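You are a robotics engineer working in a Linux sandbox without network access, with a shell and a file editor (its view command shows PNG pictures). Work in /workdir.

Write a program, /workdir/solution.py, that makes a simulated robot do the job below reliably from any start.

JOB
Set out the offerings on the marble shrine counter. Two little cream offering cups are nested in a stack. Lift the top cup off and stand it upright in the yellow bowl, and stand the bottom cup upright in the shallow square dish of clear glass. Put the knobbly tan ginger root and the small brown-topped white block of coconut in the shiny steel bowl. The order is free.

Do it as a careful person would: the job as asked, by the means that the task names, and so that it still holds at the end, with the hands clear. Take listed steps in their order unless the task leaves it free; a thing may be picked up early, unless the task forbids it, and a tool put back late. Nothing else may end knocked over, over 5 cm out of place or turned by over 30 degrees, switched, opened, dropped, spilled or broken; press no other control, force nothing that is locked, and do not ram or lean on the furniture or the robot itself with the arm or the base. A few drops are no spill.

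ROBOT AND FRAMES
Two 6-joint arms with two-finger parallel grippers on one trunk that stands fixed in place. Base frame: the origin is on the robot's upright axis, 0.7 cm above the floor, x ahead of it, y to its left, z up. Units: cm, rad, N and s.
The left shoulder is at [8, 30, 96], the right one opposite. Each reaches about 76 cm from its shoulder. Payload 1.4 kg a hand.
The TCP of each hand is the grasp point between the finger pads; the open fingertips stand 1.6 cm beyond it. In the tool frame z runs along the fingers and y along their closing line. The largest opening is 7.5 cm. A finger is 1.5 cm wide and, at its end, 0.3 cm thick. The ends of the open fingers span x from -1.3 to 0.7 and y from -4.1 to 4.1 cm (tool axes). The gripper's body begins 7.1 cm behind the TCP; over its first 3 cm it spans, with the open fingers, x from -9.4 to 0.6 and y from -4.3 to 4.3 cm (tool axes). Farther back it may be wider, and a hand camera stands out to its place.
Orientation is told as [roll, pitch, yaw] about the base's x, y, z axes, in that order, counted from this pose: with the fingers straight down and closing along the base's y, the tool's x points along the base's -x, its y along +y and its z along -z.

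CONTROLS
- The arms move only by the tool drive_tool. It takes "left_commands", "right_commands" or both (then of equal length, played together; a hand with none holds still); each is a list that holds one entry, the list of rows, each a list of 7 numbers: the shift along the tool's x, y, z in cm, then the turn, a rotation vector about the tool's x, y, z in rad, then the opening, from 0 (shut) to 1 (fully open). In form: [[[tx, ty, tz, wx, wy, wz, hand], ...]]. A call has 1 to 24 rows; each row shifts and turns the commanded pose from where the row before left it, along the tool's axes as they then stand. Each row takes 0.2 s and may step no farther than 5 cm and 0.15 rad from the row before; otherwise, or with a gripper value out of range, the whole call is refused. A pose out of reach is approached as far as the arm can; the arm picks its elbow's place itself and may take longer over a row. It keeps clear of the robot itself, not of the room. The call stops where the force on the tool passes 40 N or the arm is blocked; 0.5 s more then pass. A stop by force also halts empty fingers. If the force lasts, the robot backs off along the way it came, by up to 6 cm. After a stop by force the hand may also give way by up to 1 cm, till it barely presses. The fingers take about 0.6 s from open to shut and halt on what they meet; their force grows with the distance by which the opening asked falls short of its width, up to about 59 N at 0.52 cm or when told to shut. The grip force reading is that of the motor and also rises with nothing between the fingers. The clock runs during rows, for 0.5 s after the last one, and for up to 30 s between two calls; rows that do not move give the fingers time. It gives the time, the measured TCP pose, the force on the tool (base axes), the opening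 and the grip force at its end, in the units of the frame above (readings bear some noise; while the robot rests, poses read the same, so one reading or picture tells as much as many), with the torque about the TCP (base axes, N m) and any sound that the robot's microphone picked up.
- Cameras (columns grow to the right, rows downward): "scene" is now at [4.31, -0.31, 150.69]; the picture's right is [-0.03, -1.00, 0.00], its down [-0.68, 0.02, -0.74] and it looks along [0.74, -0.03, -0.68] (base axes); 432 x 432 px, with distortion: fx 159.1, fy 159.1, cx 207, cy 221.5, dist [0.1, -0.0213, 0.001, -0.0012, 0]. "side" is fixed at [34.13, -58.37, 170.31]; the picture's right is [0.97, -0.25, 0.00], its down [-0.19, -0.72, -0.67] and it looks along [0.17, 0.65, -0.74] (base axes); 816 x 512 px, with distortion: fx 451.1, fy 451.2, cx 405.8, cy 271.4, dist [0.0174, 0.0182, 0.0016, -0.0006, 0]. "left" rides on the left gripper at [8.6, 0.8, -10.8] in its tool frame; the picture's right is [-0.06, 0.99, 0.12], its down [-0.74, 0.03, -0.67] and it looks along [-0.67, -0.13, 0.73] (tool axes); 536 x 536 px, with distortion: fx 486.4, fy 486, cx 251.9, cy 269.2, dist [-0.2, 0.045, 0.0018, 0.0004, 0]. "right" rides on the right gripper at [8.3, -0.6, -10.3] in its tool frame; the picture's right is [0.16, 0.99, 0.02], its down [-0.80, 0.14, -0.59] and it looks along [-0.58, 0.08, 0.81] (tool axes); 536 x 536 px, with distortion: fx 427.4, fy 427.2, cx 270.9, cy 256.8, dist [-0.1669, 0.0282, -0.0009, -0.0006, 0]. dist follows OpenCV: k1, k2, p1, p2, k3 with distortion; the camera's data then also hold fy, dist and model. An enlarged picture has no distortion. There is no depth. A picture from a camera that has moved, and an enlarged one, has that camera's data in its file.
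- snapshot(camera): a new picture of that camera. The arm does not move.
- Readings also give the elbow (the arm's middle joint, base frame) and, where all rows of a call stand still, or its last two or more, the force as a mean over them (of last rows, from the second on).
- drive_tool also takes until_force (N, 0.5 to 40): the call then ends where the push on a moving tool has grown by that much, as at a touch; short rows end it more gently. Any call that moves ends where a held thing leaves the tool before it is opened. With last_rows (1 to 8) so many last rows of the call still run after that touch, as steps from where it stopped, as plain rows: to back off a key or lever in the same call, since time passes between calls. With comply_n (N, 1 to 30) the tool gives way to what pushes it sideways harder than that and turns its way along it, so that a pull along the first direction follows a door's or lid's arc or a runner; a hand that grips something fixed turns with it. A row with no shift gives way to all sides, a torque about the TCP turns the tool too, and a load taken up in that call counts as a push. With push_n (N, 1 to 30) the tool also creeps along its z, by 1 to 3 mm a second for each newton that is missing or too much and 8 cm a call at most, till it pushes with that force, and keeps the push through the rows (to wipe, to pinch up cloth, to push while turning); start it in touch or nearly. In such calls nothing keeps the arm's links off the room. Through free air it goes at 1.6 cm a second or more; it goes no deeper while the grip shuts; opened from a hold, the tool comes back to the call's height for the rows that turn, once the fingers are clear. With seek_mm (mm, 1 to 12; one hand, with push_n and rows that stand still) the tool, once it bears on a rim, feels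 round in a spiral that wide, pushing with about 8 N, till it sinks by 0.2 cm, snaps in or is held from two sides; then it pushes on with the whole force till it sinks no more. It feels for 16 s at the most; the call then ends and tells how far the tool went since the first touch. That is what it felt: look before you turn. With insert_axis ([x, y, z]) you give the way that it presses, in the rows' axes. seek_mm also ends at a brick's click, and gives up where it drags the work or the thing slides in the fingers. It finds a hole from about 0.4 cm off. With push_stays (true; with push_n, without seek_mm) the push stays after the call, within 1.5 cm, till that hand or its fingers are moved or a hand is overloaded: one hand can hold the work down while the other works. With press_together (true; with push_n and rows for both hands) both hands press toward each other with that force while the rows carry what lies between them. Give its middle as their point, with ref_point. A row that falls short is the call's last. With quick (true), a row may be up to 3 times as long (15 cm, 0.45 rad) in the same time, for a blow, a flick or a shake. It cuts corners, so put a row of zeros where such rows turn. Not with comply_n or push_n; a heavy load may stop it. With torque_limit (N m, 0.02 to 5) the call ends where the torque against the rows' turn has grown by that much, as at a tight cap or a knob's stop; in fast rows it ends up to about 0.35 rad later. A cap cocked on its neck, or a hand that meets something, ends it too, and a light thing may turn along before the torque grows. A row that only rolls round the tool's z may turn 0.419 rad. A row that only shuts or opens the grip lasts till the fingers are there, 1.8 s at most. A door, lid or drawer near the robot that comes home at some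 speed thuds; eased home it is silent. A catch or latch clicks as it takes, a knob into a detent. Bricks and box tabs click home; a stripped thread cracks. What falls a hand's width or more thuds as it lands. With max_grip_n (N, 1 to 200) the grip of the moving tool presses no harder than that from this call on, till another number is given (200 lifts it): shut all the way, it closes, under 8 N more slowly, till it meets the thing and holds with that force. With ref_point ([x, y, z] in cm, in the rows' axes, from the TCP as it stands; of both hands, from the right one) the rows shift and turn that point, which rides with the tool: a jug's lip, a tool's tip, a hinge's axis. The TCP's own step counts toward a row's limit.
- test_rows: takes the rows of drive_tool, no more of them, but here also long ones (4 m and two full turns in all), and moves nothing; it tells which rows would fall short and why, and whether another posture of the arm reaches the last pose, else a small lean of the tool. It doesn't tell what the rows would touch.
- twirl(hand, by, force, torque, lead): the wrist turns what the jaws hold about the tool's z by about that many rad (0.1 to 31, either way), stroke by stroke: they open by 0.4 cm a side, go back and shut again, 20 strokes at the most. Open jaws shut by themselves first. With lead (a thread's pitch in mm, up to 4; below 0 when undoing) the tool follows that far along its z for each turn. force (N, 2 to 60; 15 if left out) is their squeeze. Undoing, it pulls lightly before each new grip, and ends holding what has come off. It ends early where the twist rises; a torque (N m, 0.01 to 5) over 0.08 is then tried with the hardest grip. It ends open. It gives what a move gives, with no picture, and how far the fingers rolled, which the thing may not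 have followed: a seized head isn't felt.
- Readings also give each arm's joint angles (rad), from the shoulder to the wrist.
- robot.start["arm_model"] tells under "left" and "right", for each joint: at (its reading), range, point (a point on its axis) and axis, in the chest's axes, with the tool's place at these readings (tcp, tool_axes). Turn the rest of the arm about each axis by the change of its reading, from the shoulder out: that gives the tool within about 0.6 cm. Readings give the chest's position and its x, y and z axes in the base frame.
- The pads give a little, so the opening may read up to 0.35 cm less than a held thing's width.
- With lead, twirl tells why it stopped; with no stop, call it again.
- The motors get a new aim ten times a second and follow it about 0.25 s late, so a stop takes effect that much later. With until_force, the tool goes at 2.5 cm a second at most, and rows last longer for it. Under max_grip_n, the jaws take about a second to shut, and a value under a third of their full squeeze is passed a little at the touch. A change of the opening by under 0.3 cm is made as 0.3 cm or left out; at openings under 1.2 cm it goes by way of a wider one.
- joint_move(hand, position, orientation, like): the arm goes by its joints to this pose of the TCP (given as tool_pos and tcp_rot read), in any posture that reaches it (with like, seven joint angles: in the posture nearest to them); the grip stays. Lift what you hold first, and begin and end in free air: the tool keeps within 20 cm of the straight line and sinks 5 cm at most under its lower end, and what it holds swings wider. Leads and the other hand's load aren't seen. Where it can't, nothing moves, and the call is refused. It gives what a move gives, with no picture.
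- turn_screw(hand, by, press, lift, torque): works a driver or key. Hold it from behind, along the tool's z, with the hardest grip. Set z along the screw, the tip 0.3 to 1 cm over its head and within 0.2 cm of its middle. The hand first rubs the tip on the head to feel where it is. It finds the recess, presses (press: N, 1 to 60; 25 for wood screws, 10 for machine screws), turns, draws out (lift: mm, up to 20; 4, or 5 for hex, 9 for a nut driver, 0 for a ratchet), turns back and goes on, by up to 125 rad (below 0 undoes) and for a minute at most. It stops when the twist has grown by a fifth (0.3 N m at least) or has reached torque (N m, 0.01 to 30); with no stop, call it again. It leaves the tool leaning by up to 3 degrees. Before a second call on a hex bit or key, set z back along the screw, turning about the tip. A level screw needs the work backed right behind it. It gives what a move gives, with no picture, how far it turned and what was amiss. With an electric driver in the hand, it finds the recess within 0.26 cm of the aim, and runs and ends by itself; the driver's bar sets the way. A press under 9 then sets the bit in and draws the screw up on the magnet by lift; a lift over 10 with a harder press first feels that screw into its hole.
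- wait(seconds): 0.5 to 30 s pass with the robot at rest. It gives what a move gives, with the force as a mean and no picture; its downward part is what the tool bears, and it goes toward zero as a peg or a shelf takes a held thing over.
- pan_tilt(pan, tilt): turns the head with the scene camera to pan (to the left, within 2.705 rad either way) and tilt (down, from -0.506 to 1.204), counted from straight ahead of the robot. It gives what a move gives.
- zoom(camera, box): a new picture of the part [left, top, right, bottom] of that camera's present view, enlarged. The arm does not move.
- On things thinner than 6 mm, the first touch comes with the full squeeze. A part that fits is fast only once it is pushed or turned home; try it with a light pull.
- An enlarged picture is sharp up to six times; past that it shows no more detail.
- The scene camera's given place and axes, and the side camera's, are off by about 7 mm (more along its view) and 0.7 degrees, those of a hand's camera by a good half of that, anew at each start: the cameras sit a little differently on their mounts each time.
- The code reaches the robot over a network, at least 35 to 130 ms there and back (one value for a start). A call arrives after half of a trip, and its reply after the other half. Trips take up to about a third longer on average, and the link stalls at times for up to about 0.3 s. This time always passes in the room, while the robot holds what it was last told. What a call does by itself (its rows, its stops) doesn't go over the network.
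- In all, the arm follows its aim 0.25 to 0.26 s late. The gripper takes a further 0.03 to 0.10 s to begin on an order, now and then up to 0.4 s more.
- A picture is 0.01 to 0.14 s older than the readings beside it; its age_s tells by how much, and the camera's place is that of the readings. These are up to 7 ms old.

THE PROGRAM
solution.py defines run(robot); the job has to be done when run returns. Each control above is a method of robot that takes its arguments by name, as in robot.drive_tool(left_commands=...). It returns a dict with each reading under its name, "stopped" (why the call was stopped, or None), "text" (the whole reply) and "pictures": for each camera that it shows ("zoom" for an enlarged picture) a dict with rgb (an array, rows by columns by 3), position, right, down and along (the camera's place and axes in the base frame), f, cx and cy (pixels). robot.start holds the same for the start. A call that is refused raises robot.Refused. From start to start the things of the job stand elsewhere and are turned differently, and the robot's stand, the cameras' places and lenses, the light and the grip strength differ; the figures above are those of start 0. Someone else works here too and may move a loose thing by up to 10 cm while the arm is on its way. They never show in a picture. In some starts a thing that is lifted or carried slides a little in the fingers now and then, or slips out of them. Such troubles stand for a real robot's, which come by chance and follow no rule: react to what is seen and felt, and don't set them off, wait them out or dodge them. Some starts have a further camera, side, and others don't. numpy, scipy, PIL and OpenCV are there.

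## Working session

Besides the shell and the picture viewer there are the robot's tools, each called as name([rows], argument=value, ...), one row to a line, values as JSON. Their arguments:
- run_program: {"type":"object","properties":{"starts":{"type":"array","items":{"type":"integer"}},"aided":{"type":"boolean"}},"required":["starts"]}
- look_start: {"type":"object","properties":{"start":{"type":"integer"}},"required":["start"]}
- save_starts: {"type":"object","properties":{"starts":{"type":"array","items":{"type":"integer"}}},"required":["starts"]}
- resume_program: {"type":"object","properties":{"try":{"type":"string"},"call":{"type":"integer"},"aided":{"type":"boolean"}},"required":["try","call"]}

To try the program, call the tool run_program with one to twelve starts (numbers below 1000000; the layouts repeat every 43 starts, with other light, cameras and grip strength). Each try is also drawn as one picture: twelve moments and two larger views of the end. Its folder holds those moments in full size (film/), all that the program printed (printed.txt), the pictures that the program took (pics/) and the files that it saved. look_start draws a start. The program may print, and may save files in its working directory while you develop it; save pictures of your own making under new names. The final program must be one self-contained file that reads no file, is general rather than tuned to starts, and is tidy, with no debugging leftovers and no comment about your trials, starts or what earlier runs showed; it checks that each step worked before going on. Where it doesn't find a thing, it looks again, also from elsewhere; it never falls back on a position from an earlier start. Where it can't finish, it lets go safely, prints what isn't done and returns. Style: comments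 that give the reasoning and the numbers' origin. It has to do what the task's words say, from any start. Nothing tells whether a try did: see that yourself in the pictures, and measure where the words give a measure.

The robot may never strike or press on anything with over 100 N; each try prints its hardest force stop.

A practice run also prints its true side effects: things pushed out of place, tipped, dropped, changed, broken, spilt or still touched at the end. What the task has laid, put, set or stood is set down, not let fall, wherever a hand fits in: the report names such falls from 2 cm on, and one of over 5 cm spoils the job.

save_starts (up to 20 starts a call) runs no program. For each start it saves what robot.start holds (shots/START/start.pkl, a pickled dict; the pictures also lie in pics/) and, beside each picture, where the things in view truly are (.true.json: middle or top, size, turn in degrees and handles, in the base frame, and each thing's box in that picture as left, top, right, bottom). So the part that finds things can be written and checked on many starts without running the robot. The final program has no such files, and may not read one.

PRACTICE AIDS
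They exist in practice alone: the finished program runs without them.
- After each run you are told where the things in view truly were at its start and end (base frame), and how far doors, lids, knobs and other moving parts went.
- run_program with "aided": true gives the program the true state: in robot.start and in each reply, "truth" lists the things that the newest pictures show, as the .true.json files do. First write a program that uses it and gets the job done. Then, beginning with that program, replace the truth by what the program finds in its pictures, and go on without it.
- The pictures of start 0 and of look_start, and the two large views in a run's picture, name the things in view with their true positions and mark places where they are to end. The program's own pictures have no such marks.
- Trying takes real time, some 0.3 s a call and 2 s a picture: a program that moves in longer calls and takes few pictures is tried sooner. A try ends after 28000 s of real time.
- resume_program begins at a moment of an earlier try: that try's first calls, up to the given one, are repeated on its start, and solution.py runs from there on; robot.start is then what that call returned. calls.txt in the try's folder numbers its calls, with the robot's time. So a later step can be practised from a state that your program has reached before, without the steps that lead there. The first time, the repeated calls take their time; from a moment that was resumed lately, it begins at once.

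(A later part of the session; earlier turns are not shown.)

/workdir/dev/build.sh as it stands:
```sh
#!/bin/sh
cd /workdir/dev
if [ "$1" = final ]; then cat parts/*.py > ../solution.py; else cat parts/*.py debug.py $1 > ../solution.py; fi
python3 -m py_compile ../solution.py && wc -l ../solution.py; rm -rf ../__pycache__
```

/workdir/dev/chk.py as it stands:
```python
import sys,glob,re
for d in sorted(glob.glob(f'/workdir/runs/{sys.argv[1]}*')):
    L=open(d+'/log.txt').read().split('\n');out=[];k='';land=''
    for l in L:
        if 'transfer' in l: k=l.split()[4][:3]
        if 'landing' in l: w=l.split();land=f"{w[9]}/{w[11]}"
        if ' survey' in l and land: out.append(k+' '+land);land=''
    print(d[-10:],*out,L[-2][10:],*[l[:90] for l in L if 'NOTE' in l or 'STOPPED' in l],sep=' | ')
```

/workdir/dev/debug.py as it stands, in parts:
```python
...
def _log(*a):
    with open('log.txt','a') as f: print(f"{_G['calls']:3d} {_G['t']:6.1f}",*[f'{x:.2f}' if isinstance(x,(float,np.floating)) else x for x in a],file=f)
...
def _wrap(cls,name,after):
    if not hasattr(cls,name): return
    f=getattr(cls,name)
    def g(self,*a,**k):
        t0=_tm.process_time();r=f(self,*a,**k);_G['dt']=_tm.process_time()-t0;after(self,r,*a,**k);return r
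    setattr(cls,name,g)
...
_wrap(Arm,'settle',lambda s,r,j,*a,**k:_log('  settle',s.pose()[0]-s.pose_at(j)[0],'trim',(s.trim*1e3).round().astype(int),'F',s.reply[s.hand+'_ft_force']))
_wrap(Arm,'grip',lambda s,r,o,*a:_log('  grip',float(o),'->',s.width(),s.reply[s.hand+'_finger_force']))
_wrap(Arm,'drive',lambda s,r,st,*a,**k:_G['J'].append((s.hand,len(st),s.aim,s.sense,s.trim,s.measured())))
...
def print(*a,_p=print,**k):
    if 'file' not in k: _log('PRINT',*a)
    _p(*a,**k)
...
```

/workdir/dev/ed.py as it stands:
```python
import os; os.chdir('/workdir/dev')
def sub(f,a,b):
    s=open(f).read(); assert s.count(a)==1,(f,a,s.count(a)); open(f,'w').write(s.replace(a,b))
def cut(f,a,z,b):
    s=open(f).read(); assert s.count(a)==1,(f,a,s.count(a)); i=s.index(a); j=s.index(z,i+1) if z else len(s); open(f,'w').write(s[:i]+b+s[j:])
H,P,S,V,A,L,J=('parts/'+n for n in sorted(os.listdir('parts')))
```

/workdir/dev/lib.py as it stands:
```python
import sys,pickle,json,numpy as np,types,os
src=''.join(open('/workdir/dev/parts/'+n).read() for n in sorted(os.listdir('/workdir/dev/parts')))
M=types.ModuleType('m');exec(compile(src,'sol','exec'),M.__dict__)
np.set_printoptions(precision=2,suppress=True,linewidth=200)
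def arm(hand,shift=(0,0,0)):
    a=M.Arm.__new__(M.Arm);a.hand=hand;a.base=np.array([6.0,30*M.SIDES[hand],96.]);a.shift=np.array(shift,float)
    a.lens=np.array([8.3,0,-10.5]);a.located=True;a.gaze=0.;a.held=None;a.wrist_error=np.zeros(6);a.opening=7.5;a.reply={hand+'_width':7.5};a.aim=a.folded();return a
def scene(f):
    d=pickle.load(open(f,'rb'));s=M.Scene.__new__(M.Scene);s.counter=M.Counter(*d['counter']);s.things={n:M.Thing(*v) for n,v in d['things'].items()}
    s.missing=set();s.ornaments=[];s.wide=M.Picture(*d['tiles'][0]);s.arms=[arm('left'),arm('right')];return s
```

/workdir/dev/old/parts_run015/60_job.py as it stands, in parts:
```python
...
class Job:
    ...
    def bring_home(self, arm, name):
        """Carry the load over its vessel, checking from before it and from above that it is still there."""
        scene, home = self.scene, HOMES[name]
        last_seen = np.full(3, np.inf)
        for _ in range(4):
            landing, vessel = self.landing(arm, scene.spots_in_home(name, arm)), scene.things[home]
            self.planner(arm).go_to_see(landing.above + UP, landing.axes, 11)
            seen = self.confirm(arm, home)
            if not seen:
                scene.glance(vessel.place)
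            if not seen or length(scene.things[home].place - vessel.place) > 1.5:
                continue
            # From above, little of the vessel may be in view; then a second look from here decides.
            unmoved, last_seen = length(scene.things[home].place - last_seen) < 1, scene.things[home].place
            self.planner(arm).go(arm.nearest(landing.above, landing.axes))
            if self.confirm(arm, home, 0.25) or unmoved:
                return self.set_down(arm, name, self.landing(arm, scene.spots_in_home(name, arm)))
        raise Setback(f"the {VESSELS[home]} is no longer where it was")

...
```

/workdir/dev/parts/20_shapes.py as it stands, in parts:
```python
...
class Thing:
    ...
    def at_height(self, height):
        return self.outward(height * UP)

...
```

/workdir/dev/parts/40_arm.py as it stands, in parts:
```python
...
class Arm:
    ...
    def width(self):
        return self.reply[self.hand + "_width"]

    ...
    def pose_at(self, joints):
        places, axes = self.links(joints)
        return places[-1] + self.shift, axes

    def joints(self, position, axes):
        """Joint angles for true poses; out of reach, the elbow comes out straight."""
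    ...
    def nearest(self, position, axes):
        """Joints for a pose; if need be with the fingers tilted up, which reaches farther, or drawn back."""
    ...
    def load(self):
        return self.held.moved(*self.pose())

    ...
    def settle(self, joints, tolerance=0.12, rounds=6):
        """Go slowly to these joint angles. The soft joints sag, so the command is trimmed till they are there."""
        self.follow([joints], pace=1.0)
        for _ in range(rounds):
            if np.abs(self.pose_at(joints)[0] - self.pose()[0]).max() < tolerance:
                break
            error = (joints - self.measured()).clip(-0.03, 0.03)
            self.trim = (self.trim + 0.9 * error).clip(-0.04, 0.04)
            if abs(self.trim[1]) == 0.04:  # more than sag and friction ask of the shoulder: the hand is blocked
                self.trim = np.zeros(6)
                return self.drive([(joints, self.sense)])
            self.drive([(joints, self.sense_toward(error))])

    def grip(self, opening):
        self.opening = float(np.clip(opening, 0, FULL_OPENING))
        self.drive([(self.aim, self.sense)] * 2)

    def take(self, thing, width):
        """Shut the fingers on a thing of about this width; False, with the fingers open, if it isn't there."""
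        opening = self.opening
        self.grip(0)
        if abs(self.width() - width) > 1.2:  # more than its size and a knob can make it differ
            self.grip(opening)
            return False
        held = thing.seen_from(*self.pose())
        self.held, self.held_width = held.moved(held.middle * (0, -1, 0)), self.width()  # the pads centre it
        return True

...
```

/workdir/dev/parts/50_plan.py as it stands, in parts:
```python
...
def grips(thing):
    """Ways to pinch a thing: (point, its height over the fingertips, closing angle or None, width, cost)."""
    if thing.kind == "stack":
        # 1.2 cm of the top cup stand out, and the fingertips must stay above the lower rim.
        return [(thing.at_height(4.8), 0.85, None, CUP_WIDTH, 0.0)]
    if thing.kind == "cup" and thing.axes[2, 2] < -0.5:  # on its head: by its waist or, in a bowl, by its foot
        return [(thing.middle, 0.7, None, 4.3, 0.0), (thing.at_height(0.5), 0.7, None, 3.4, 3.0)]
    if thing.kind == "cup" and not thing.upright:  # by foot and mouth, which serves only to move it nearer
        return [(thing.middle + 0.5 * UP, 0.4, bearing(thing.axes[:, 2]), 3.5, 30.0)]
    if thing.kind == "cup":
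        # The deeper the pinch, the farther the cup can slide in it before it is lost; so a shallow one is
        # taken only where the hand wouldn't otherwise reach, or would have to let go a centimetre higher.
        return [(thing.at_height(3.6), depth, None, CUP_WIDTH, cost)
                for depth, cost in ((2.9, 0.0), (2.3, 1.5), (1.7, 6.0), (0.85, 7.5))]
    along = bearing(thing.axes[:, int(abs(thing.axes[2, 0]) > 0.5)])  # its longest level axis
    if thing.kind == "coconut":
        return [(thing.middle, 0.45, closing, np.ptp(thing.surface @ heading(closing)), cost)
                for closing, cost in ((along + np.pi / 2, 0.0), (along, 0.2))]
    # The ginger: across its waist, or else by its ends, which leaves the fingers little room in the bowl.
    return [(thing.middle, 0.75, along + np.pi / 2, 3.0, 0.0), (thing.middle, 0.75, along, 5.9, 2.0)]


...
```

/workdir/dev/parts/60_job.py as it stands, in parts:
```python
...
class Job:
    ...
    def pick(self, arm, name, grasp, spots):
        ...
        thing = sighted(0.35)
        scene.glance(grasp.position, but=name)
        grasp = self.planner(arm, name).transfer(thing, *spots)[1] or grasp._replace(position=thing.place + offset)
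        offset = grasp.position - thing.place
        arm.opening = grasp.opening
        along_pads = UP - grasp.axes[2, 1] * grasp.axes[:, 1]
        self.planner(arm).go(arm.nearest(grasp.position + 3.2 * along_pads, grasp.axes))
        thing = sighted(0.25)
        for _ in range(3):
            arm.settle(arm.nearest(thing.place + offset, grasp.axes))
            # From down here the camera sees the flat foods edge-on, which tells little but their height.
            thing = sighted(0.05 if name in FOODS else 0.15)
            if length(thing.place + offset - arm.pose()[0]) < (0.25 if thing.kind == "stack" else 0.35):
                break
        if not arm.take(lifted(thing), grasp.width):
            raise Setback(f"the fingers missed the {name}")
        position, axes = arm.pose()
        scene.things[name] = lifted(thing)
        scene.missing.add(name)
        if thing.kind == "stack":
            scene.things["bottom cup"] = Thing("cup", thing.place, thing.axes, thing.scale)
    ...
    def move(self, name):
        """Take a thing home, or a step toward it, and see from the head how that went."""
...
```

View /tmp/a.png

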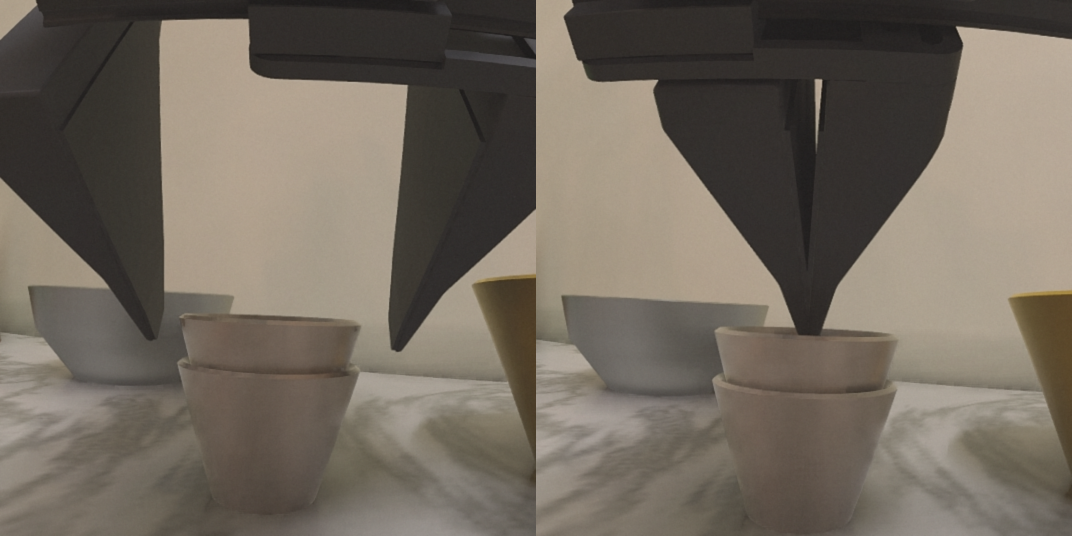

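```bash
cd /workdir; sed -n '/def photo/,/return picture/p' dev/parts/40_arm.py; cat > /tmp/dp.py <<'E'
import glob,cv2,numpy as np,re
out=[]
for d in sorted(glob.glob('/workdir/runs/0[2-5]*')):
    try:L=open(d+'/log.txt').read().split('\n')
    except: continue
    i=next((i for i,l in enumerate(L) if 'grip 0.00' in l),None)
    if i is None or 'confirm top' not in L[i-1]: continue
    tr=[l for l in L[:i] if 'transfer' in l and 'stack' in l and 'tilt' in l]
    if not tr: continue
    im=cv2.imread(f"{d}/h{int(L[i-1].split()[0]):03d}.jpg").astype(int)
    red=(im[...,2]-im[...,1]>70)&(im[...,2]-im[...,0]>70)&(im[...,1]<75)&(abs(im[...,0]-im[...,1])<18);red[:40]=0
    ys,xs=np.nonzero(red)
    if len(xs)<30: continue
    x0,x1=np.percentile(xs,[0.5,99.5]);w=x1-x0
    if not 120<w<240: continue
    dark=cv2.morphologyEx((im.max(-1)<np.percentile(im[60:120].max(-1),25)*1.35).astype(np.uint8),cv2.MORPH_OPEN,np.ones((2,2)))
    n,lab=cv2.connectedComponents(dark);keep=np.isin(lab,np.unique(lab[:150]))&(dark>0)
    r=[]
    for xa,xb,xe in ((x0-.4*w,x0,x0),(x1,x1+.4*w,x1)):
        top=ys[abs(xs-xe)<.07*w].min();yy,xx=np.nonzero(keep[:,max(int(xa),0):int(xb)])
        r.append((yy.max()-top)/w*4.7 if len(yy) else np.nan)
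    out.append((np.mean(r),abs(r[0]-r[1]),d[14:],tr[-1].split('tilt')[1].split()[0],L[i].split()[5]))
out=[o for o in out if o[1]<.3 and 0<o[0]<1.5];out.sort()
v=np.array([o[0] for o in out]);print(len(v),np.percentile(v,[0,5,25,50,75,95,100]).round(2))
for o in out[:14]+out[-6:]+[o for o in out if '237' in o[2]]:print(f'{o[0]:.2f} {o[1]:.2f}',*o[2:])
E
python3 /tmp/dp.py; cat > solution.py <<'E'
def run(robot):
    for o in (6.5,6.5,5.6,5.2,4.85,4.5,0):
        r=robot.drive_tool(right_commands=[[[0,0,0,0,0,0,o/7.5]]*2],max_grip_n=30);print(o,r['right_tool_pos'],r['right_width'],r['right_finger_force'],r['right_ft_force'])
E
```

```text
    def photo(self):
        """A picture from the hand, in the tool's frame; the fingertips in it set the camera's place right."""
        position, axes = self.reading()
        picture = Picture.of(self.robot.snapshot(camera=self.hand)["pictures"][self.hand])
        picture = picture.moved(-position @ axes, axes.T)
        if not self.held and len(self.mount_errors) < 5:
            lines = [pair for edge in FINGER_EDGES for line in both_fingers(edge, self.width())
                     for pair in zip(line, line[1:])]
            points = np.vstack([np.linspace(a, b, 12)[1:-1] for a, b in lines])
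            tangents = np.repeat([b - a for a, b in lines], 10, 0)
            edges, error = Edges(picture, ~picture.valid), np.zeros(3)
            for soft, spread in ((8, 0.45), (2.5, 0.15), (0.8, 0.06)):
                error, score = climb(lambda errors: edges.support(points - errors[:, None], tangents,
                                                                  np.ones(len(points)), soft),
                                     error, [spread] * 3, 9, 300)
            if score > 0.6:
                self.mount_errors.append(error)
        if self.mount_errors:
            picture.position += np.median(self.mount_errors, 0)
            self.lens = picture.position
        return picture
49 [0.77 0.81 0.95 1.11 1.19 1.25 1.36]
0.77 0.03 037_start65 54 4.67
0.77 0.10 037_start46 56 4.55
0.80 0.03 045_start129 52 4.66
0.83 0.11 059_start237 54 0.00
0.85 0.03 044_start139 40 4.67
0.87 0.06 042_start108 54 4.65
0.88 0.09 045_start158 50 4.67
0.89 0.09 023_start29 50 4.65
0.90 0.03 037_start57 64 4.53
0.90 0.20 045_start153 44 4.52
0.90 0.14 042_start100 60 4.50
0.90 0.12 020_start29 50 4.65
0.95 0.09 039_start108 54 4.65
0.95 0.25 039_start94 40 4.67
1.24 0.07 051_start116 40 4.62
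1.25 0.19 040_start94 40 4.67
1.25 0.07 039_start116 40 4.62
1.25 0.13 042_start106 68 4.66
1.30 0.19 041_start94 40 4.67
1.36 0.06 037_start63 66 4.63
0.83 0.11 059_start237 54 0.00
```

resume_program(try="059_start237", call=18, aided=true)

```text
start 237: the program ran to its end; ended at 50 s after 7 calls; force stops 0; side effects: none; picture: runs/063_start237/film.png
truly, at the start (base frame, cm): offering cup middle [63.8, -3.9, 98.0], turned -179.0 degrees; yellow dish middle [69.3, -14.7, 98.1], turned 91.0 degrees; offering cup middle [63.8, -3.9, 96.9], turned -179.0 degrees; glass ashtray middle [64.4, -32.4, 96.4], turned -95.0 degrees; fresh ginger root middle [61.5, 19.3, 96.2], turned -170.0 degrees; weighing bowl middle [76.3, 12.2, 97.9], turned -111.0 degrees; dried coconut piece middle [63.5, 27.2, 95.9], turned 131.0 degrees; incense bowl middle [66.9, 52.0, 99.6], turned 171.0 degrees; pagoda ornament middle [77.7, 38.7, 108.1], turned -171.0 degrees; pagoda ornament middle [80.7, -28.7, 109.7], turned -175.0 degrees
truly, at the end (base frame, cm): offering cup middle [63.6, -2.0, 98.2], turned 178.0 degrees; yellow dish middle [69.3, -14.7, 98.1], turned 91.0 degrees; offering cup middle [63.5, -1.9, 96.9], turned 178.0 degrees; glass ashtray middle [64.4, -32.4, 96.4], turned -95.0 degrees; fresh ginger root middle [61.5, 19.3, 96.2], turned -170.0 degrees; weighing bowl middle [76.3, 12.2, 97.9], turned -111.0 degrees; dried coconut piece middle [63.5, 27.2, 95.9], turned 131.0 degrees; pagoda ornament middle [80.7, -28.7, 109.7], turned -175.0 degrees
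6.5 [63.54, -4.3, 101.08] 6.5 0.1 [-2.7, -1.6, -2.3]
6.5 [63.54, -4.3, 101.08] 6.5 0.1 [-2.9, -1.2, -1.5]
5.6 [63.67, -4.29, 101.59] 5.61 0.0 [-2.1, 0.0, -0.6]
5.2 [63.67, -4.28, 101.6] 5.21 0.1 [-0.7, 0.5, -0.8]
4.85 [63.66, -4.26, 101.6] 4.92 0.6 [-0.3, -0.3, 0.3]
4.5 [63.82, -4.2, 101.8] 4.32 1.9 [-9.7, -3.0, -3.4]
0 [64.04, -4.26, 102.1] 0.0 6.6 [2.1, 1.5, 0.4]
```

```bash
cd /workdir/dev; cat > t14.py <<'E'
import sys,glob
from lib import *
rows=[]
for d in sorted(glob.glob('/workdir/runs/'+sys.argv[1])):
    try:J=pickle.load(open(d+'/joints.pkl','rb'));L=open(d+'/log.txt').read().split('\n');C=[l.split() for l in open(d+'/calls.txt') if l[0].isdigit()]
    except Exception as e: continue
    calls=[int(c[0]) for c in C if c[3]=='drive_tool']
    if len(J[0])!=6: continue
    k=0;idx={}
    for i,j in enumerate(J):
        k+=-(-j[1]//24)
        if j[1] and k<=len(calls): idx[calls[k-1]]=i
    kind=''
    for l in L:
        if 'STOPPED' in l or 'PRINT' in l and 'no longer' not in l: break
        if 'transfer' in l: kind=l.split()[4]
        if 'grip 0.00' in l and int(l.split()[0]) in idx:
            i=idx[int(l.split()[0])];a,b=J[i-1],J[i]
            if b[1]!=2: continue
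            A=arm(b[0]);dj=(b[5]-b[2])-(a[5]-a[2]);dp=A.pose_at(b[5])[0]-A.pose_at(b[5]-dj)[0]
            lead=a[2]+a[3]*M.FRICTION+a[4]-a[5]
            rows.append((dp[2],d[14:],kind,(dj*1e3).round().astype(int),(lead*1e3).round().astype(int),(A.pose_at(a[5]+lead)[0]-A.pose_at(a[5])[0])[2]))
rows.sort(key=lambda r:r[0]);v=np.array([r[0] for r in rows]);print(len(v),np.percentile(v,[0,1,5,25,50,75,95,99,100]))
for r in rows[:6]+rows[len(rows)//2:len(rows)//2+5]+rows[-14:]:print(f'{r[0]:.2f}',*r[1:5],f'{r[5]:.2f}')
E
python3 t14.py '0[3-5]*'
```

```text
624 [-0.66 -0.43 -0.26 -0.07 -0.    0.05  0.32  0.49  0.64]
-0.66 034_start10 cup [  0  -2  26 -13   0  -1] [-2  3 14 -6  1  1] -0.62
-0.51 053_start19 cup [ 0  2 12 -4 -3 -3] [ 2 -2  7  0 -7 -4] -0.13
-0.46 058_start102 cup [ -1   0  17 -13   6  -4] [ -2 -15  22 -16   3  -5] 0.16
-0.46 037_start65 coconut [  0  -1  20 -15  -3   0] [-1  3 12 -9 -6 -1] -0.46
-0.44 039_start94 stack [  2  -5  26 -20  -4   2] [  4 -10  20 -17  -4   4] 0.01
-0.44 044_start136 cup [ -1  -1  17 -12   2  -1] [-5  2  2  2  1  0] -0.22
-0.00 053_start97 cup [-1  1 -1  0  3 -4] [ 4 14 -6 -1  1 -1] -0.56
-0.00 041_start116 stack [ 0  0  0  0  2 -2] [  2 -10  -2   3   1   3] 0.51
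-0.00 034_start43 cup [ 0  1 -1  0  0  0] [-6  8 -7 -1  1 -5] -0.10
-0.00 054_start156 cup [ 0  0 -1  0  0  0] [ 2 10 -9 -1 -1 -1] -0.16
-0.00 053_start116 cup [ 0  0 -1  0  0  0] [  0   9  20 -19  -4  -1] -0.94
0.42 042_start106 ginger [  3  -1 -14  11  -4   1] [  5 -15   0   0  -4  -2] 0.81
0.42 059_start237 stack [-1  0 -9 -3  1  0] [ -3   6 -28   8   2  -5] 0.66
0.42 053_start97 cup [  0   0 -12   2  -1  -1] [ 12 -15  -9  -8 -14   8] 1.25
0.44 058_start197 stack [ -1   0 -10  -2   3   4] [ -1  13 -33  14   1   4] 0.33
0.46 037_start71 cup [-1 -4 -6  1  0 -3] [  0 -18  -3  -3   3  -3] 1.20
0.46 033_start0 cup [ -3  -2 -10   1   5   1] [ -6 -22   2  -5   2  -2] 1.18
0.49 059_start231 ginger [  0 -18  16  -5  -1   1] [ -5 -12  12 -14  -3  -6] 0.31
0.50 053_start97 cup [ 2 -5 -9  9 -7  1] [  7 -24  17 -16 -11   3] 0.87
0.50 053_start19 cup [  0  -1 -16  12   0   0] [  3 -18  -4   0  -6   7] 1.19
0.51 059_start223 coconut [ 0 -4 -9  6 -3 -5] [  0 -16 -10   7  -4  -7] 1.13
0.54 044_start146 cup [ -1 -12   3  -4   2  -2] [ -3 -22  -4   2   4  -4] 1.27
0.55 045_start155 cup [  0   8 -33  15  -1   1] [ -6  -7 -17   8  -1   2] 0.93
0.55 059_start188 stack [  1 -11   0   3  -4  -3] [  2 -17  -5  -3  -5  -4] 1.11
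0.64 059_start231 stack [  0  -4 -15   9   3  -3] [  5  -8 -23  19   3  -1] 1.05
```

```bash
cd /workdir; cat > solution.py <<'E'
def run(robot):
    def go(o,d=0,n=2):
        r=robot.drive_tool(right_commands=[[[0.81*d,0,0.59*d,0,0,0,o/7.5]]+[[0,0,0,0,0,0,o/7.5]]*(n-1)],max_grip_n=30);print(o,d,r['time_s'],r['right_tool_pos'],r['right_width'],r['right_joint angles'][1:5])
    for i in range(3):
        r=robot.wait(seconds=3);print('wait',r['right_tool_pos'])
    for o in (6.5,6.5,6.5,6.5,6.85,6.5,7.5,6.5,7.5,6.5,6.1): go(o)
    go(6.1,0.5,1)
    for o in (6.1,6.5,7.5,6.1,7.5,6.1): go(o)
    go(6.1,-1,1)
    for o in (6.1,6.5,7.5,6.1,7.5,6.1,4.7): go(o)
E
```

```text
(no output)
```

resume_program(try="059_start237", call=18)

```text
start 237: the program ran to its end; ended at 81 s after 29 calls; force stops 0; side effects: none; picture: runs/064_start237/film.png
truly, at the start (base frame, cm): offering cup middle [63.8, -3.9, 98.0], turned -179.0 degrees; yellow dish middle [69.3, -14.7, 98.1], turned 91.0 degrees; offering cup middle [63.8, -3.9, 96.9], turned -179.0 degrees; glass ashtray middle [64.4, -32.4, 96.4], turned -95.0 degrees; fresh ginger root middle [61.5, 19.3, 96.2], turned -170.0 degrees; weighing bowl middle [76.3, 12.2, 97.9], turned -111.0 degrees; dried coconut piece middle [63.5, 27.2, 95.9], turned 131.0 degrees; incense bowl middle [66.9, 52.0, 99.6], turned 171.0 degrees; pagoda ornament middle [77.7, 38.7, 108.1], turned -171.0 degrees; pagoda ornament middle [80.7, -28.7, 109.7], turned -175.0 degrees
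truly, at the end (base frame, cm): offering cup middle [63.8, -3.9, 98.0], turned -179.0 degrees; yellow dish middle [69.3, -14.7, 98.1], turned 91.0 degrees; offering cup middle [63.8, -3.9, 96.9], turned -179.0 degrees; glass ashtray middle [64.4, -32.4, 96.4], turned -95.0 degrees; fresh ginger root middle [61.5, 19.3, 96.2], turned -170.0 degrees; weighing bowl middle [76.3, 12.2, 97.9], turned -111.0 degrees; dried coconut piece middle [63.5, 27.2, 95.9], turned 131.0 degrees; pagoda ornament middle [80.7, -28.7, 109.7], turned -175.0 degrees
wait [63.54, -4.3, 101.08]
wait [63.54, -4.3, 101.08]
wait [63.54, -4.3, 101.08]
6.5 0 53.1 [63.54, -4.3, 101.08] 6.5 [0.777, 0.0, 0.902, 0.482]
6.5 0 54.1 [63.54, -4.3, 101.08] 6.5 [0.777, 0.0, 0.902, 0.482]
6.5 0 55.1 [63.54, -4.3, 101.08] 6.5 [0.777, 0.0, 0.902, 0.482]
6.5 0 56.0 [63.54, -4.3, 101.08] 6.5 [0.777, 0.0, 0.902, 0.482]
6.85 0 57.0 [63.61, -4.31, 101.59] 6.8 [0.777, 0.0, 0.887, 0.49]
6.5 0 57.9 [63.67, -4.28, 101.54] 6.5 [0.777, 0.0, 0.892, 0.483]
7.5 0 59.1 [63.69, -4.27, 101.57] 7.49 [0.777, 0.0, 0.892, 0.482]
6.5 0 60.2 [63.68, -4.27, 101.6] 6.5 [0.777, 0.0, 0.892, 0.482]
7.5 0 61.4 [63.69, -4.3, 101.56] 7.49 [0.777, 0.0, 0.892, 0.482]
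6.5 0 62.6 [63.69, -4.29, 101.56] 6.53 [0.777, 0.0, 0.892, 0.482]
6.1 0 63.7 [63.69, -4.29, 101.56] 6.11 [0.777, 0.0, 0.892, 0.482]
6.1 0.5 64.5 [63.77, -4.28, 101.43] 6.11 [0.777, 0.0, 0.897, 0.473]
6.1 0 65.5 [63.77, -4.28, 101.43] 6.11 [0.777, 0.0, 0.897, 0.473]
6.5 0 66.8 [63.69, -4.26, 101.52] 6.53 [0.777, 0.0, 0.894, 0.48]
7.5 0 67.8 [63.69, -4.25, 101.52] 7.49 [0.777, 0.0, 0.894, 0.48]
6.1 0 69.2 [63.69, -4.26, 101.53] 6.11 [0.777, 0.0, 0.894, 0.48]
7.5 0 70.4 [63.69, -4.25, 101.52] 7.49 [0.777, 0.0, 0.894, 0.48]
6.1 0 71.7 [63.69, -4.26, 101.53] 6.11 [0.777, 0.0, 0.894, 0.48]
6.1 -1 72.5 [63.72, -4.28, 102.7] 6.11 [0.777, 0.0, 0.853, 0.511]
6.1 0 73.5 [63.72, -4.28, 102.72] 6.11 [0.777, 0.0, 0.853, 0.51]
6.5 0 75.0 [63.67, -4.22, 102.78] 6.5 [0.777, 0.0, 0.852, 0.511]
7.5 0 76.0 [63.69, -4.26, 102.78] 7.49 [0.777, 0.0, 0.852, 0.511]
6.1 0 77.3 [63.68, -4.24, 102.78] 6.11 [0.777, 0.0, 0.852, 0.511]
7.5 0 78.3 [63.67, -4.22, 102.77] 7.49 [0.777, 0.0, 0.852, 0.511]
6.1 0 79.7 [63.67, -4.22, 102.77] 6.11 [0.777, 0.0, 0.852, 0.511]
4.7 0 81.0 [63.67, -4.22, 102.77] 4.72 [0.777, 0.0, 0.852, 0.511]
```

```bash
cd /workdir/dev; sed -n 11,30p ../runs/059_start188/log.txt | cut -c1-150; cat > /tmp/e.py <<'E'
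from ed import *
sub(A,"""        for _ in range(rounds):
            if np.abs(""","""        for _ in range(rounds):
            if not self.held:
                self.twitch()
            if np.abs(""")
sub(A,'''    def take(self, thing, width):
        """Shut the fingers on a thing of about this width; False, with the fingers open, if it isn't there."""
        opening = self.opening
        self.grip(0)
        if abs(self.width() - width) > 1.2:  # more than its size and a knob can make it differ
            self.grip(opening)
''','''    def twitch(self):
        """Moving fingers jolt the joints out of their friction, which can shift the hand by half a centimetre.
        The least step that the gripper takes brings that about now, and not as they shut on a thing."""
        for opening in (self.opening - 0.35, self.opening):
            self.grip(opening)

    def take(self, thing, width):
        """Shut the fingers on a thing of about this width; False, with the fingers loose, if it isn't there."""
        self.grip(0)
        if abs(self.width() - width) > 1.2:  # more than its size and a knob can make it differ
            self.grip(self.width() + 1.3)  # no wider, for they may have slid over a cup's rim and be inside it
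''')
sub(L,"[(thing.at_height(4.8), 0.85,","[(thing.at_height(4.8), 0.95,")
sub(J,"""        for _ in range(3):
            arm.settle(arm.nearest(thing.place + offset""","""        for _ in range(4):
            arm.settle(arm.nearest(thing.place + offset""")
sub(J,"""(0.25 if thing.kind == "stack" else 0.35)""","""(0.2 if thing.kind == "stack" else 0.35)""")
s=open('debug.py').read()
s=s.replace("_wrap(Arm,'grip',lambda s,r,o,*a:_log(","_wrap(Arm,'grip',lambda s,r,o,*a:o==0 and _log(")
open('debug.py','w').write(s)
E
PYTHONPATH=. python3 /tmp/e.py; cat > x12.py <<'E'

def _run(robot):
    job=Job(robot);job.move('top cup')
E
sh build.sh x12.py
```

```text
 17   39.6   settle [0.03 0.1  0.09] trim [  2 -13   3  -7  -7  -1] F [-2.7, -0.7, -2.8]
 18   39.6   look r reg [-0.63 -1.49 -0.07] [ 1.37 -0.15  4.76]
 18   39.6   confirm top cup 0.66 [-0.06 -0.04 -0.05]
 19   42.1   grip 0.00 -> 4.60 27.50
 22   44.8   settle [ 0.13 -0.07 -0.18] trim [ -2   2   4 -10   0   0] F [1.1, 1.0, 0.1]
 24   48.0    part 0.47 z -0.06 lean 1 [(59.1, -8.8, 97.8, 1), (59.0, -8.9, 95.8, 0)]
 24   48.0    part 0.39 z 0.17 lean 1 [(59.1, -8.8, 97.8, 1), (59.0, -8.9, 95.8, 0)]
 24   48.0    part 0.24 z 0.68 lean 4 [(59.1, -8.8, 97.8, 1), (59.0, -8.9, 95.8, 0)]
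 27   51.1   settle [ 0.02 -0.09  0.06] trim [ -2 -22  14 -16   2  -2] F [11.0, 5.1, 4.1]
 29   54.2    part 0.50 z -0.06 lean 1 [(59.0, -8.8, 98.8, 0), (59.0, -8.9, 95.8, 0)]
 29   54.2    part 0.42 z 0.18 lean 3 [(59.0, -8.8, 98.8, 0), (59.0, -8.9, 95.8, 0)]
 29   54.2    part 0.26 z 0.65 lean 0 [(59.0, -8.8, 98.8, 0), (59.0, -8.9, 95.8, 0)]
 29   54.2    part 0.14 z 1.19 lean 2 [(59.0, -8.8, 98.8, 0), (59.0, -8.9, 95.8, 0)]
 29   54.2    part 0.18 z 1.63 lean 3 [(59.0, -8.8, 98.8, 0), (59.0, -8.9, 95.8, 0)]
 32   57.5   settle [-0.04  0.11 -0.2 ] trim [ 0 -2  8 -6  0  2] F [-10.0, -5.3, -4.1]
 34   60.6    part 0.56 z -0.13 lean 1 [(59.0, -8.8, 99.5, 1), (59.0, -8.9, 95.8, 0)]
 34   60.6    part 0.46 z 0.20 lean 3 [(59.0, -8.8, 99.5, 1), (59.0, -8.9, 95.8, 0)]
 34   60.6    part 0.18 z 0.74 lean 1 [(59.0, -8.8, 99.5, 1), (59.0, -8.9, 95.8, 0)]
 34   60.6    part 0.13 z 1.18 lean 2 [(59.0, -8.8, 99.5, 1), (59.0, -8.9, 95.8, 0)]
 34   60.6    part 0.09 z 1.51 lean 3 [(59.0, -8.8, 99.5, 1), (59.0, -8.9, 95.8, 0)]
1842 ../solution.py
```

run_program(starts=[237,188,231,197,94,65,46,57,63], aided=true)

```text
start 237: the program ran to its end; ended at 90 s after 68 calls; force stops 0; side effects: none; picture: runs/065_start237/film.png
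truly, at the start (base frame, cm): offering cup middle [63.8, -3.9, 98.0], turned -179.0 degrees; yellow dish middle [69.3, -14.7, 98.1], turned 91.0 degrees; offering cup middle [63.8, -3.9, 96.9], turned -179.0 degrees; glass ashtray middle [64.4, -32.4, 96.4], turned -95.0 degrees; fresh ginger root middle [61.5, 19.3, 96.2], turned -170.0 degrees; weighing bowl middle [76.3, 12.2, 97.9], turned -111.0 degrees; dried coconut piece middle [63.5, 27.2, 95.9], turned 131.0 degrees; incense bowl middle [66.9, 52.0, 99.6], turned 171.0 degrees; pagoda ornament middle [77.7, 38.7, 108.1], turned -171.0 degrees; pagoda ornament middle [80.7, -28.7, 109.7], turned -175.0 degrees
truly, at the end (base frame, cm): offering cup middle [70.0, -14.6, 97.3], turned 168.0 degrees; yellow dish middle [69.3, -14.7, 98.1], turned 91.0 degrees; offering cup middle [63.8, -4.1, 96.9], turned -179.0 degrees; glass ashtray middle [64.4, -32.4, 96.4], turned -95.0 degrees; fresh ginger root middle [61.5, 19.3, 96.2], turned -170.0 degrees; weighing bowl middle [76.3, 12.2, 97.9], turned -111.0 degrees; dried coconut piece middle [63.5, 27.2, 95.9], turned 131.0 degrees

start 188: the program ran to its end; ended at 116 s after 89 calls; force stops 0; side effects: none; picture: runs/065_start188/film.png
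truly, at the start (base frame, cm): offering cup middle [59.3, -8.9, 97.0], turned 177.0 degrees; yellow dish middle [59.3, -21.7, 97.1], turned -94.0 degrees; offering cup middle [59.3, -8.9, 95.8], turned 177.0 degrees; glass ashtray middle [55.6, -41.8, 95.3], turned 64.0 degrees; fresh ginger root middle [56.6, 16.1, 95.1], turned 82.0 degrees; weighing bowl middle [75.8, 10.7, 96.8], turned -40.0 degrees; dried coconut piece middle [63.5, 36.1, 94.8], turned 144.0 degrees; incense bowl middle [68.0, 48.5, 98.5], turned 170.0 degrees; pagoda ornament middle [72.9, -32.2, 109.4], turned 179.0 degrees; pagoda ornament middle [78.5, 32.3, 106.4], turned 131.0 degrees
truly, at the end (base frame, cm): offering cup middle [59.9, -21.5, 96.2], turned 163.0 degrees; yellow dish middle [59.3, -21.7, 97.1], turned -94.0 degrees; offering cup middle [59.2, -8.9, 95.8], turned 177.0 degrees; glass ashtray middle [55.6, -41.8, 95.3], turned 64.0 degrees; fresh ginger root middle [56.6, 16.1, 95.1], turned 82.0 degrees; weighing bowl middle [75.8, 10.7, 96.8], turned -40.0 degrees; dried coconut piece middle [63.5, 36.1, 94.8], turned 144.0 degrees

start 231: the program ran to its end; ended at 137 s after 117 calls; force stops 0; side effects: none; picture: runs/065_start231/film.png
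truly, at the start (base frame, cm): offering cup middle [59.3, -8.9, 97.0], turned 177.0 degrees; yellow dish middle [59.3, -21.7, 97.1], turned -94.0 degrees; offering cup middle [59.3, -8.9, 95.8], turned 177.0 degrees; glass ashtray middle [55.6, -41.8, 95.3], turned 64.0 degrees; fresh ginger root middle [56.6, 16.1, 95.1], turned 82.0 degrees; weighing bowl middle [75.8, 10.7, 96.8], turned -40.0 degrees; dried coconut piece middle [63.5, 36.1, 94.8], turned 144.0 degrees; incense bowl middle [68.0, 48.5, 98.5], turned 170.0 degrees; pagoda ornament middle [72.9, -32.2, 109.4], turned 179.0 degrees; pagoda ornament middle [78.5, 32.3, 106.4], turned 131.0 degrees
truly, at the end (base frame, cm): offering cup middle [59.3, -21.7, 96.2], turned 163.0 degrees; yellow dish middle [59.3, -21.7, 97.1], turned -94.0 degrees; offering cup middle [59.0, -9.0, 95.8], turned 176.0 degrees; glass ashtray middle [55.6, -41.8, 95.3], turned 64.0 degrees; fresh ginger root middle [56.6, 16.1, 95.1], turned 82.0 degrees; weighing bowl middle [75.8, 10.7, 96.8], turned -40.0 degrees; dried coconut piece middle [63.5, 36.1, 94.8], turned 144.0 degrees

start 197: the program ran to its end; ended at 109 s after 83 calls; force stops 0; side effects: none; picture: runs/065_start197/film.png
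truly, at the start (base frame, cm): offering cup middle [54.7, 0.8, 98.9], turned -175.0 degrees; yellow dish middle [55.5, -12.5, 99.0], turned 123.0 degrees; offering cup middle [54.7, 0.8, 97.8], turned -175.0 degrees; glass ashtray middle [70.3, -32.4, 97.3], turned 179.0 degrees; fresh ginger root middle [50.2, 36.7, 97.1], turned -75.0 degrees; weighing bowl middle [59.2, 13.0, 98.8], turned 18.0 degrees; dried coconut piece middle [59.2, 34.4, 96.8], turned -84.0 degrees; incense bowl middle [54.0, 59.1, 100.5], turned 155.0 degrees; pagoda ornament middle [70.8, 36.0, 107.4], turned -179.0 degrees
truly, at the end (base frame, cm): offering cup middle [55.7, -12.4, 98.2], turned 172.0 degrees; yellow dish middle [55.5, -12.5, 99.0], turned 123.0 degrees; offering cup middle [54.8, 0.8, 97.8], turned -176.0 degrees; glass ashtray middle [70.3, -32.4, 97.3], turned 179.0 degrees; fresh ginger root middle [50.2, 36.7, 97.1], turned -75.0 degrees; weighing bowl middle [59.2, 13.0, 98.8], turned 18.0 degrees; dried coconut piece middle [59.2, 34.4, 96.8], turned -84.0 degrees

start 94: the program ran to its end; ended at 103 s after 76 calls; force stops 0; side effects: none; picture: runs/065_start94/film.png
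truly, at the start (base frame, cm): offering cup middle [59.7, -17.1, 98.5], turned 175.0 degrees; yellow dish middle [59.4, -30.8, 98.6], turned -16.0 degrees; offering cup middle [59.7, -17.1, 97.3], turned 175.0 degrees; glass ashtray middle [56.9, -50.1, 96.8], turned 167.0 degrees; fresh ginger root middle [57.8, 9.7, 96.6], turned 2.0 degrees; weighing bowl middle [76.8, -8.0, 98.3], turned -120.0 degrees; dried coconut piece middle [61.6, 25.3, 96.3], turned 4.0 degrees; incense bowl middle [70.1, 38.8, 100.1], turned 124.0 degrees
truly, at the end (base frame, cm): offering cup middle [59.8, -30.7, 97.7], turned 159.0 degrees; yellow dish middle [59.4, -30.8, 98.6], turned -16.0 degrees; offering cup middle [59.9, -17.0, 97.3], turned 175.0 degrees; glass ashtray middle [56.9, -50.1, 96.8], turned 167.0 degrees; fresh ginger root middle [57.8, 9.7, 96.6], turned 2.0 degrees; weighing bowl middle [76.8, -8.0, 98.3], turned -120.0 degrees; dried coconut piece middle [61.6, 25.3, 96.3], turned 4.0 degrees

start 65: the program ran to its end; ended at 140 s after 110 calls; force stops 0; side effects: none; picture: runs/065_start65/film.png
truly, at the start (base frame, cm): offering cup middle [63.8, -3.9, 98.0], turned -179.0 degrees; yellow dish middle [69.3, -14.7, 98.1], turned 91.0 degrees; offering cup middle [63.8, -3.9, 96.9], turned -179.0 degrees; glass ashtray middle [64.4, -32.4, 96.4], turned -95.0 degrees; fresh ginger root middle [61.5, 19.3, 96.2], turned -170.0 degrees; weighing bowl middle [76.3, 12.2, 97.9], turned -111.0 degrees; dried coconut piece middle [63.5, 27.2, 95.9], turned 131.0 degrees; incense bowl middle [66.9, 52.0, 99.6], turned 171.0 degrees; pagoda ornament middle [77.7, 38.7, 108.1], turned -171.0 degrees; pagoda ornament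 middle [80.7, -28.7, 109.7], turned -175.0 degrees
truly, at the end (base frame, cm): offering cup middle [69.5, -14.7, 97.3], turned 170.0 degrees; yellow dish middle [69.3, -14.7, 98.1], turned 91.0 degrees; offering cup middle [63.7, -3.9, 96.9], turned -179.0 degrees; glass ashtray middle [64.4, -32.4, 96.4], turned -95.0 degrees; fresh ginger root middle [61.5, 19.3, 96.2], turned -170.0 degrees; weighing bowl middle [76.3, 12.2, 97.9], turned -111.0 degrees; dried coconut piece middle [63.5, 27.2, 95.9], turned 131.0 degrees

start 46: the program ran to its end; ended at 97 s after 65 calls; force stops 0; side effects: none; picture: runs/065_start46/film.png
truly, at the start (base frame, cm): offering cup middle [54.7, -7.7, 98.7], turned 174.0 degrees; yellow dish middle [70.0, -16.8, 98.8], turned -178.0 degrees; offering cup middle [54.7, -7.7, 97.6], turned 174.0 degrees; glass ashtray middle [55.9, -40.5, 97.1], turned 48.0 degrees; fresh ginger root middle [65.2, 19.7, 96.9], turned 154.0 degrees; weighing bowl middle [71.5, 2.4, 98.5], turned -32.0 degrees; dried coconut piece middle [54.5, 26.9, 96.6], turned -176.0 degrees; incense bowl middle [64.4, 48.0, 100.3], turned 135.0 degrees; pagoda ornament middle [78.3, 22.2, 107.0], turned -180.0 degrees; pagoda ornament middle [72.3, -34.8, 111.7], turned -150.0 degrees
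truly, at the end (base frame, cm): offering cup middle [70.1, -16.9, 98.0], turned 176.0 degrees; yellow dish middle [69.9, -16.9, 98.8], turned -177.0 degrees; offering cup middle [54.6, -7.7, 97.6], turned 174.0 degrees; glass ashtray middle [55.9, -40.5, 97.1], turned 48.0 degrees; fresh ginger root middle [65.2, 19.7, 96.9], turned 154.0 degrees; weighing bowl middle [71.5, 2.4, 98.5], turned -32.0 degrees; dried coconut piece middle [54.5, 26.9, 96.6], turned -176.0 degrees

start 57: the program ran to its end; ended at 102 s after 79 calls; force stops 0; side effects: none; picture: runs/065_start57/film.png
truly, at the start (base frame, cm): offering cup middle [56.3, -2.1, 97.5], turned 176.0 degrees; yellow dish middle [71.9, -4.5, 97.6], turned 76.0 degrees; offering cup middle [56.3, -2.1, 96.3], turned 176.0 degrees; glass ashtray middle [57.3, -27.1, 95.7], turned -53.0 degrees; fresh ginger root middle [60.6, 22.9, 95.6], turned 90.0 degrees; weighing bowl middle [54.7, 8.9, 97.3], turned 172.0 degrees; dried coconut piece middle [59.1, 31.5, 95.3], turned -54.0 degrees; pagoda ornament middle [73.6, 36.0, 105.6], turned 133.0 degrees; incense bowl middle [65.6, 53.0, 99.0], turned 133.0 degrees
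truly, at the end (base frame, cm): offering cup middle [72.4, -3.7, 96.7], turned 166.0 degrees; yellow dish middle [71.6, -4.5, 97.6], turned 75.0 degrees; offering cup middle [56.3, -2.0, 96.3], turned 175.0 degrees; glass ashtray middle [57.3, -27.1, 95.7], turned -53.0 degrees; fresh ginger root middle [60.6, 22.9, 95.6], turned 90.0 degrees; weighing bowl middle [54.7, 8.9, 97.3], turned 172.0 degrees; dried coconut piece middle [59.1, 31.5, 95.3], turned -54.0 degrees

start 63: the program ran to its end; ended at 112 s after 80 calls; force stops 0; side effects: none; picture: runs/065_start63/film.png
truly, at the start (base frame, cm): offering cup middle [60.1, 2.0, 98.9], turned -174.0 degrees; yellow dish middle [73.0, -3.4, 99.0], turned 106.0 degrees; offering cup middle [60.1, 2.0, 97.7], turned -174.0 degrees; glass ashtray middle [60.2, -28.7, 97.2], turned 72.0 degrees; fresh ginger root middle [62.4, 37.5, 97.0], turned 153.0 degrees; weighing bowl middle [56.9, 16.4, 98.7], turned -112.0 degrees; dried coconut piece middle [53.7, 38.6, 96.7], turned 8.0 degrees; incense bowl middle [58.0, 59.2, 100.4], turned 148.0 degrees; pagoda ornament middle [79.3, -15.5, 110.9], turned -179.0 degrees
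truly, at the end (base frame, cm): offering cup middle [72.0, -3.8, 98.1], turned 177.0 degrees; yellow dish middle [72.9, -3.4, 99.0], turned 105.0 degrees; offering cup middle [60.1, 2.0, 97.7], turned -174.0 degrees; glass ashtray middle [60.2, -28.7, 97.2], turned 72.0 degrees; fresh ginger root middle [62.4, 37.5, 97.0], turned 153.0 degrees; weighing bowl middle [56.9, 16.4, 98.7], turned -112.0 degrees; dried coconut piece middle [53.7, 38.6, 96.7], turned 8.0 degrees
```

```bash
cd /workdir/dev; sed -i 's/for r in rows\[:6\].*rows\[-14:\]:/for r in (rows if len(rows)<12 else rows[:5]+rows[-5:]):/' t14.py; python3 t14.py '065*'; for d in ../runs/065*; do echo $d; grep -B99 "grip 0.00" $d/log.txt | grep -E "settle|grip" | cut -c1-44 | tr '\n' ';'; grep -c " part" $d/log.txt; grep -m1 held $d/log.txt | sed 's/.*held//'; done; python3 chk.py 065
```

```text
9 [-0.34 -0.33 -0.29 -0.03  0.04  0.16  0.24  0.28  0.29]
-0.34 065_start197 stack [-1  4  5 -5  5 -1] [-5 10 10 -6  4 -4] -0.81
-0.21 065_start94 stack [ 0  5 -2  2 -1 -1] [ 1  9  0  7 -7 -2] -0.55
-0.03 065_start188 stack [-1 -4  8 -5  3 -1] [ -3 -14  21 -16   5  -1] 0.16
0.04 065_start65 stack [ 0  0  0 -2  0  0] [ 1  8  3 -4 -1  0] -0.57
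0.04 065_start46 stack [-1 -1  2 -5  2  0] [ 0 11 -8 -1  2 -4] -0.23
0.06 065_start57 stack [ 1  0  0 -3 -3  0] [  3   6   6 -10  -5  -5] -0.40
0.16 065_start63 stack [-1 -2  1 -5  1  1] [ -2   5 -11   3   6   3] 0.11
0.18 065_start237 stack [ 0  1 -6 -1 -1  1] [ -3   5 -20  11   5   0] 0.32
0.29 065_start231 stack [  1   0 -11   7  -3   2] [ -2   3 -10   5   3   1] 0.15
../runs/065_start188
 23   45.7   settle [-0.02  0.08  0.06] trim; 27   49.9   settle [-0.04  0.04  0.02] trim; 47   69.9   settle [-0.03  0.01 -0.1 ] trim; 49   72.3   grip 0.00 -> 4.65 28.60;15
 [0.87 0.01 2.26] lean 1 0.63
../runs/065_start197
 33   59.4   settle [ 0.   -0.05 -0.21] trim; 35   61.6   grip 0.00 -> 4.62 30.80;15
 [ 0.86 -0.    1.97] lean 2 0.82
../runs/065_start231
 33   53.8   settle [ 0.06 -0.03 -0.16] trim; 53   72.0   settle [-0.07 -0.03 -0.16] trim; 72   88.8   settle [0.08 0.03 0.06] trim [ ; 74   91.1   grip 0.00 -> 4.64 26.90;18
 [1.19 0.03 2.5 ] lean 1 0.72
../runs/065_start237
 23   43.6   settle [-0.06 -0.06  0.09] trim; 25   45.8   grip 0.00 -> 4.65 26.80;15
 [1.57 0.04 1.89] lean 0 0.76
../runs/065_start46
 20   44.0   settle [-0.05  0.01  0.12] trim; 24   47.3   settle [-0.03 -0.03  0.  ] trim; 26   49.6   grip 0.00 -> 4.55 28.40;18
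 [1.49 0.03 1.74] lean 0 0.83
../runs/065_start57
 33   54.8   settle [0.06 0.08 0.16] trim [ ; 37   57.8   settle [-0.07 -0.1  -0.06] trim; 39   59.9   grip 0.00 -> 4.50 27.40;15
 [1.43 0.03 1.64] lean 0 0.82
../runs/065_start63
 33   62.5   settle [-0.05 -0.   -0.2 ] trim; 35   64.5   grip 0.00 -> 4.63 27.40;15
 [1.44 0.01 1.56] lean 0 0.80
../runs/065_start65
 32   62.7   settle [ 0.09 -0.11 -0.12] trim; 52   81.1   settle [0.05 0.13 0.23] trim [ ; 65   93.0   settle [-0.08  0.07  0.07] trim; 67   95.2   grip 0.00 -> 4.67 27.40;15
 [ 1.6  -0.04  1.88] lean 0 0.84
../runs/065_start94
 33   59.0   settle [-0.06 -0.01  0.  ] trim; 35   61.2   grip 0.00 -> 4.67 26.30;15
 [ 0.81 -0.04  2.16] lean 0 0.75
5_start188 | sta 0.00/-0.01 |  end cpu 24.61 rss 457
5_start197 | sta 0.00/0.00 |  end cpu 29.08 rss 439
5_start231 | sta 0.00/0.00 |  end cpu 25.64 rss 445
5_start237 | sta 0.00/0.01 |  end cpu 22.92 rss 477
65_start46 | sta 0.40/0.47 |  end cpu 26.10 rss 495
65_start57 | sta 1.00/1.06 |  end cpu 26.20 rss 468
65_start63 | sta 1.60/1.60 |  end cpu 32.76 rss 436
65_start65 | sta 0.00/0.01 |  end cpu 31.29 rss 479
65_start94 | sta 0.00/-0.04 |  end cpu 29.72 rss 437
```

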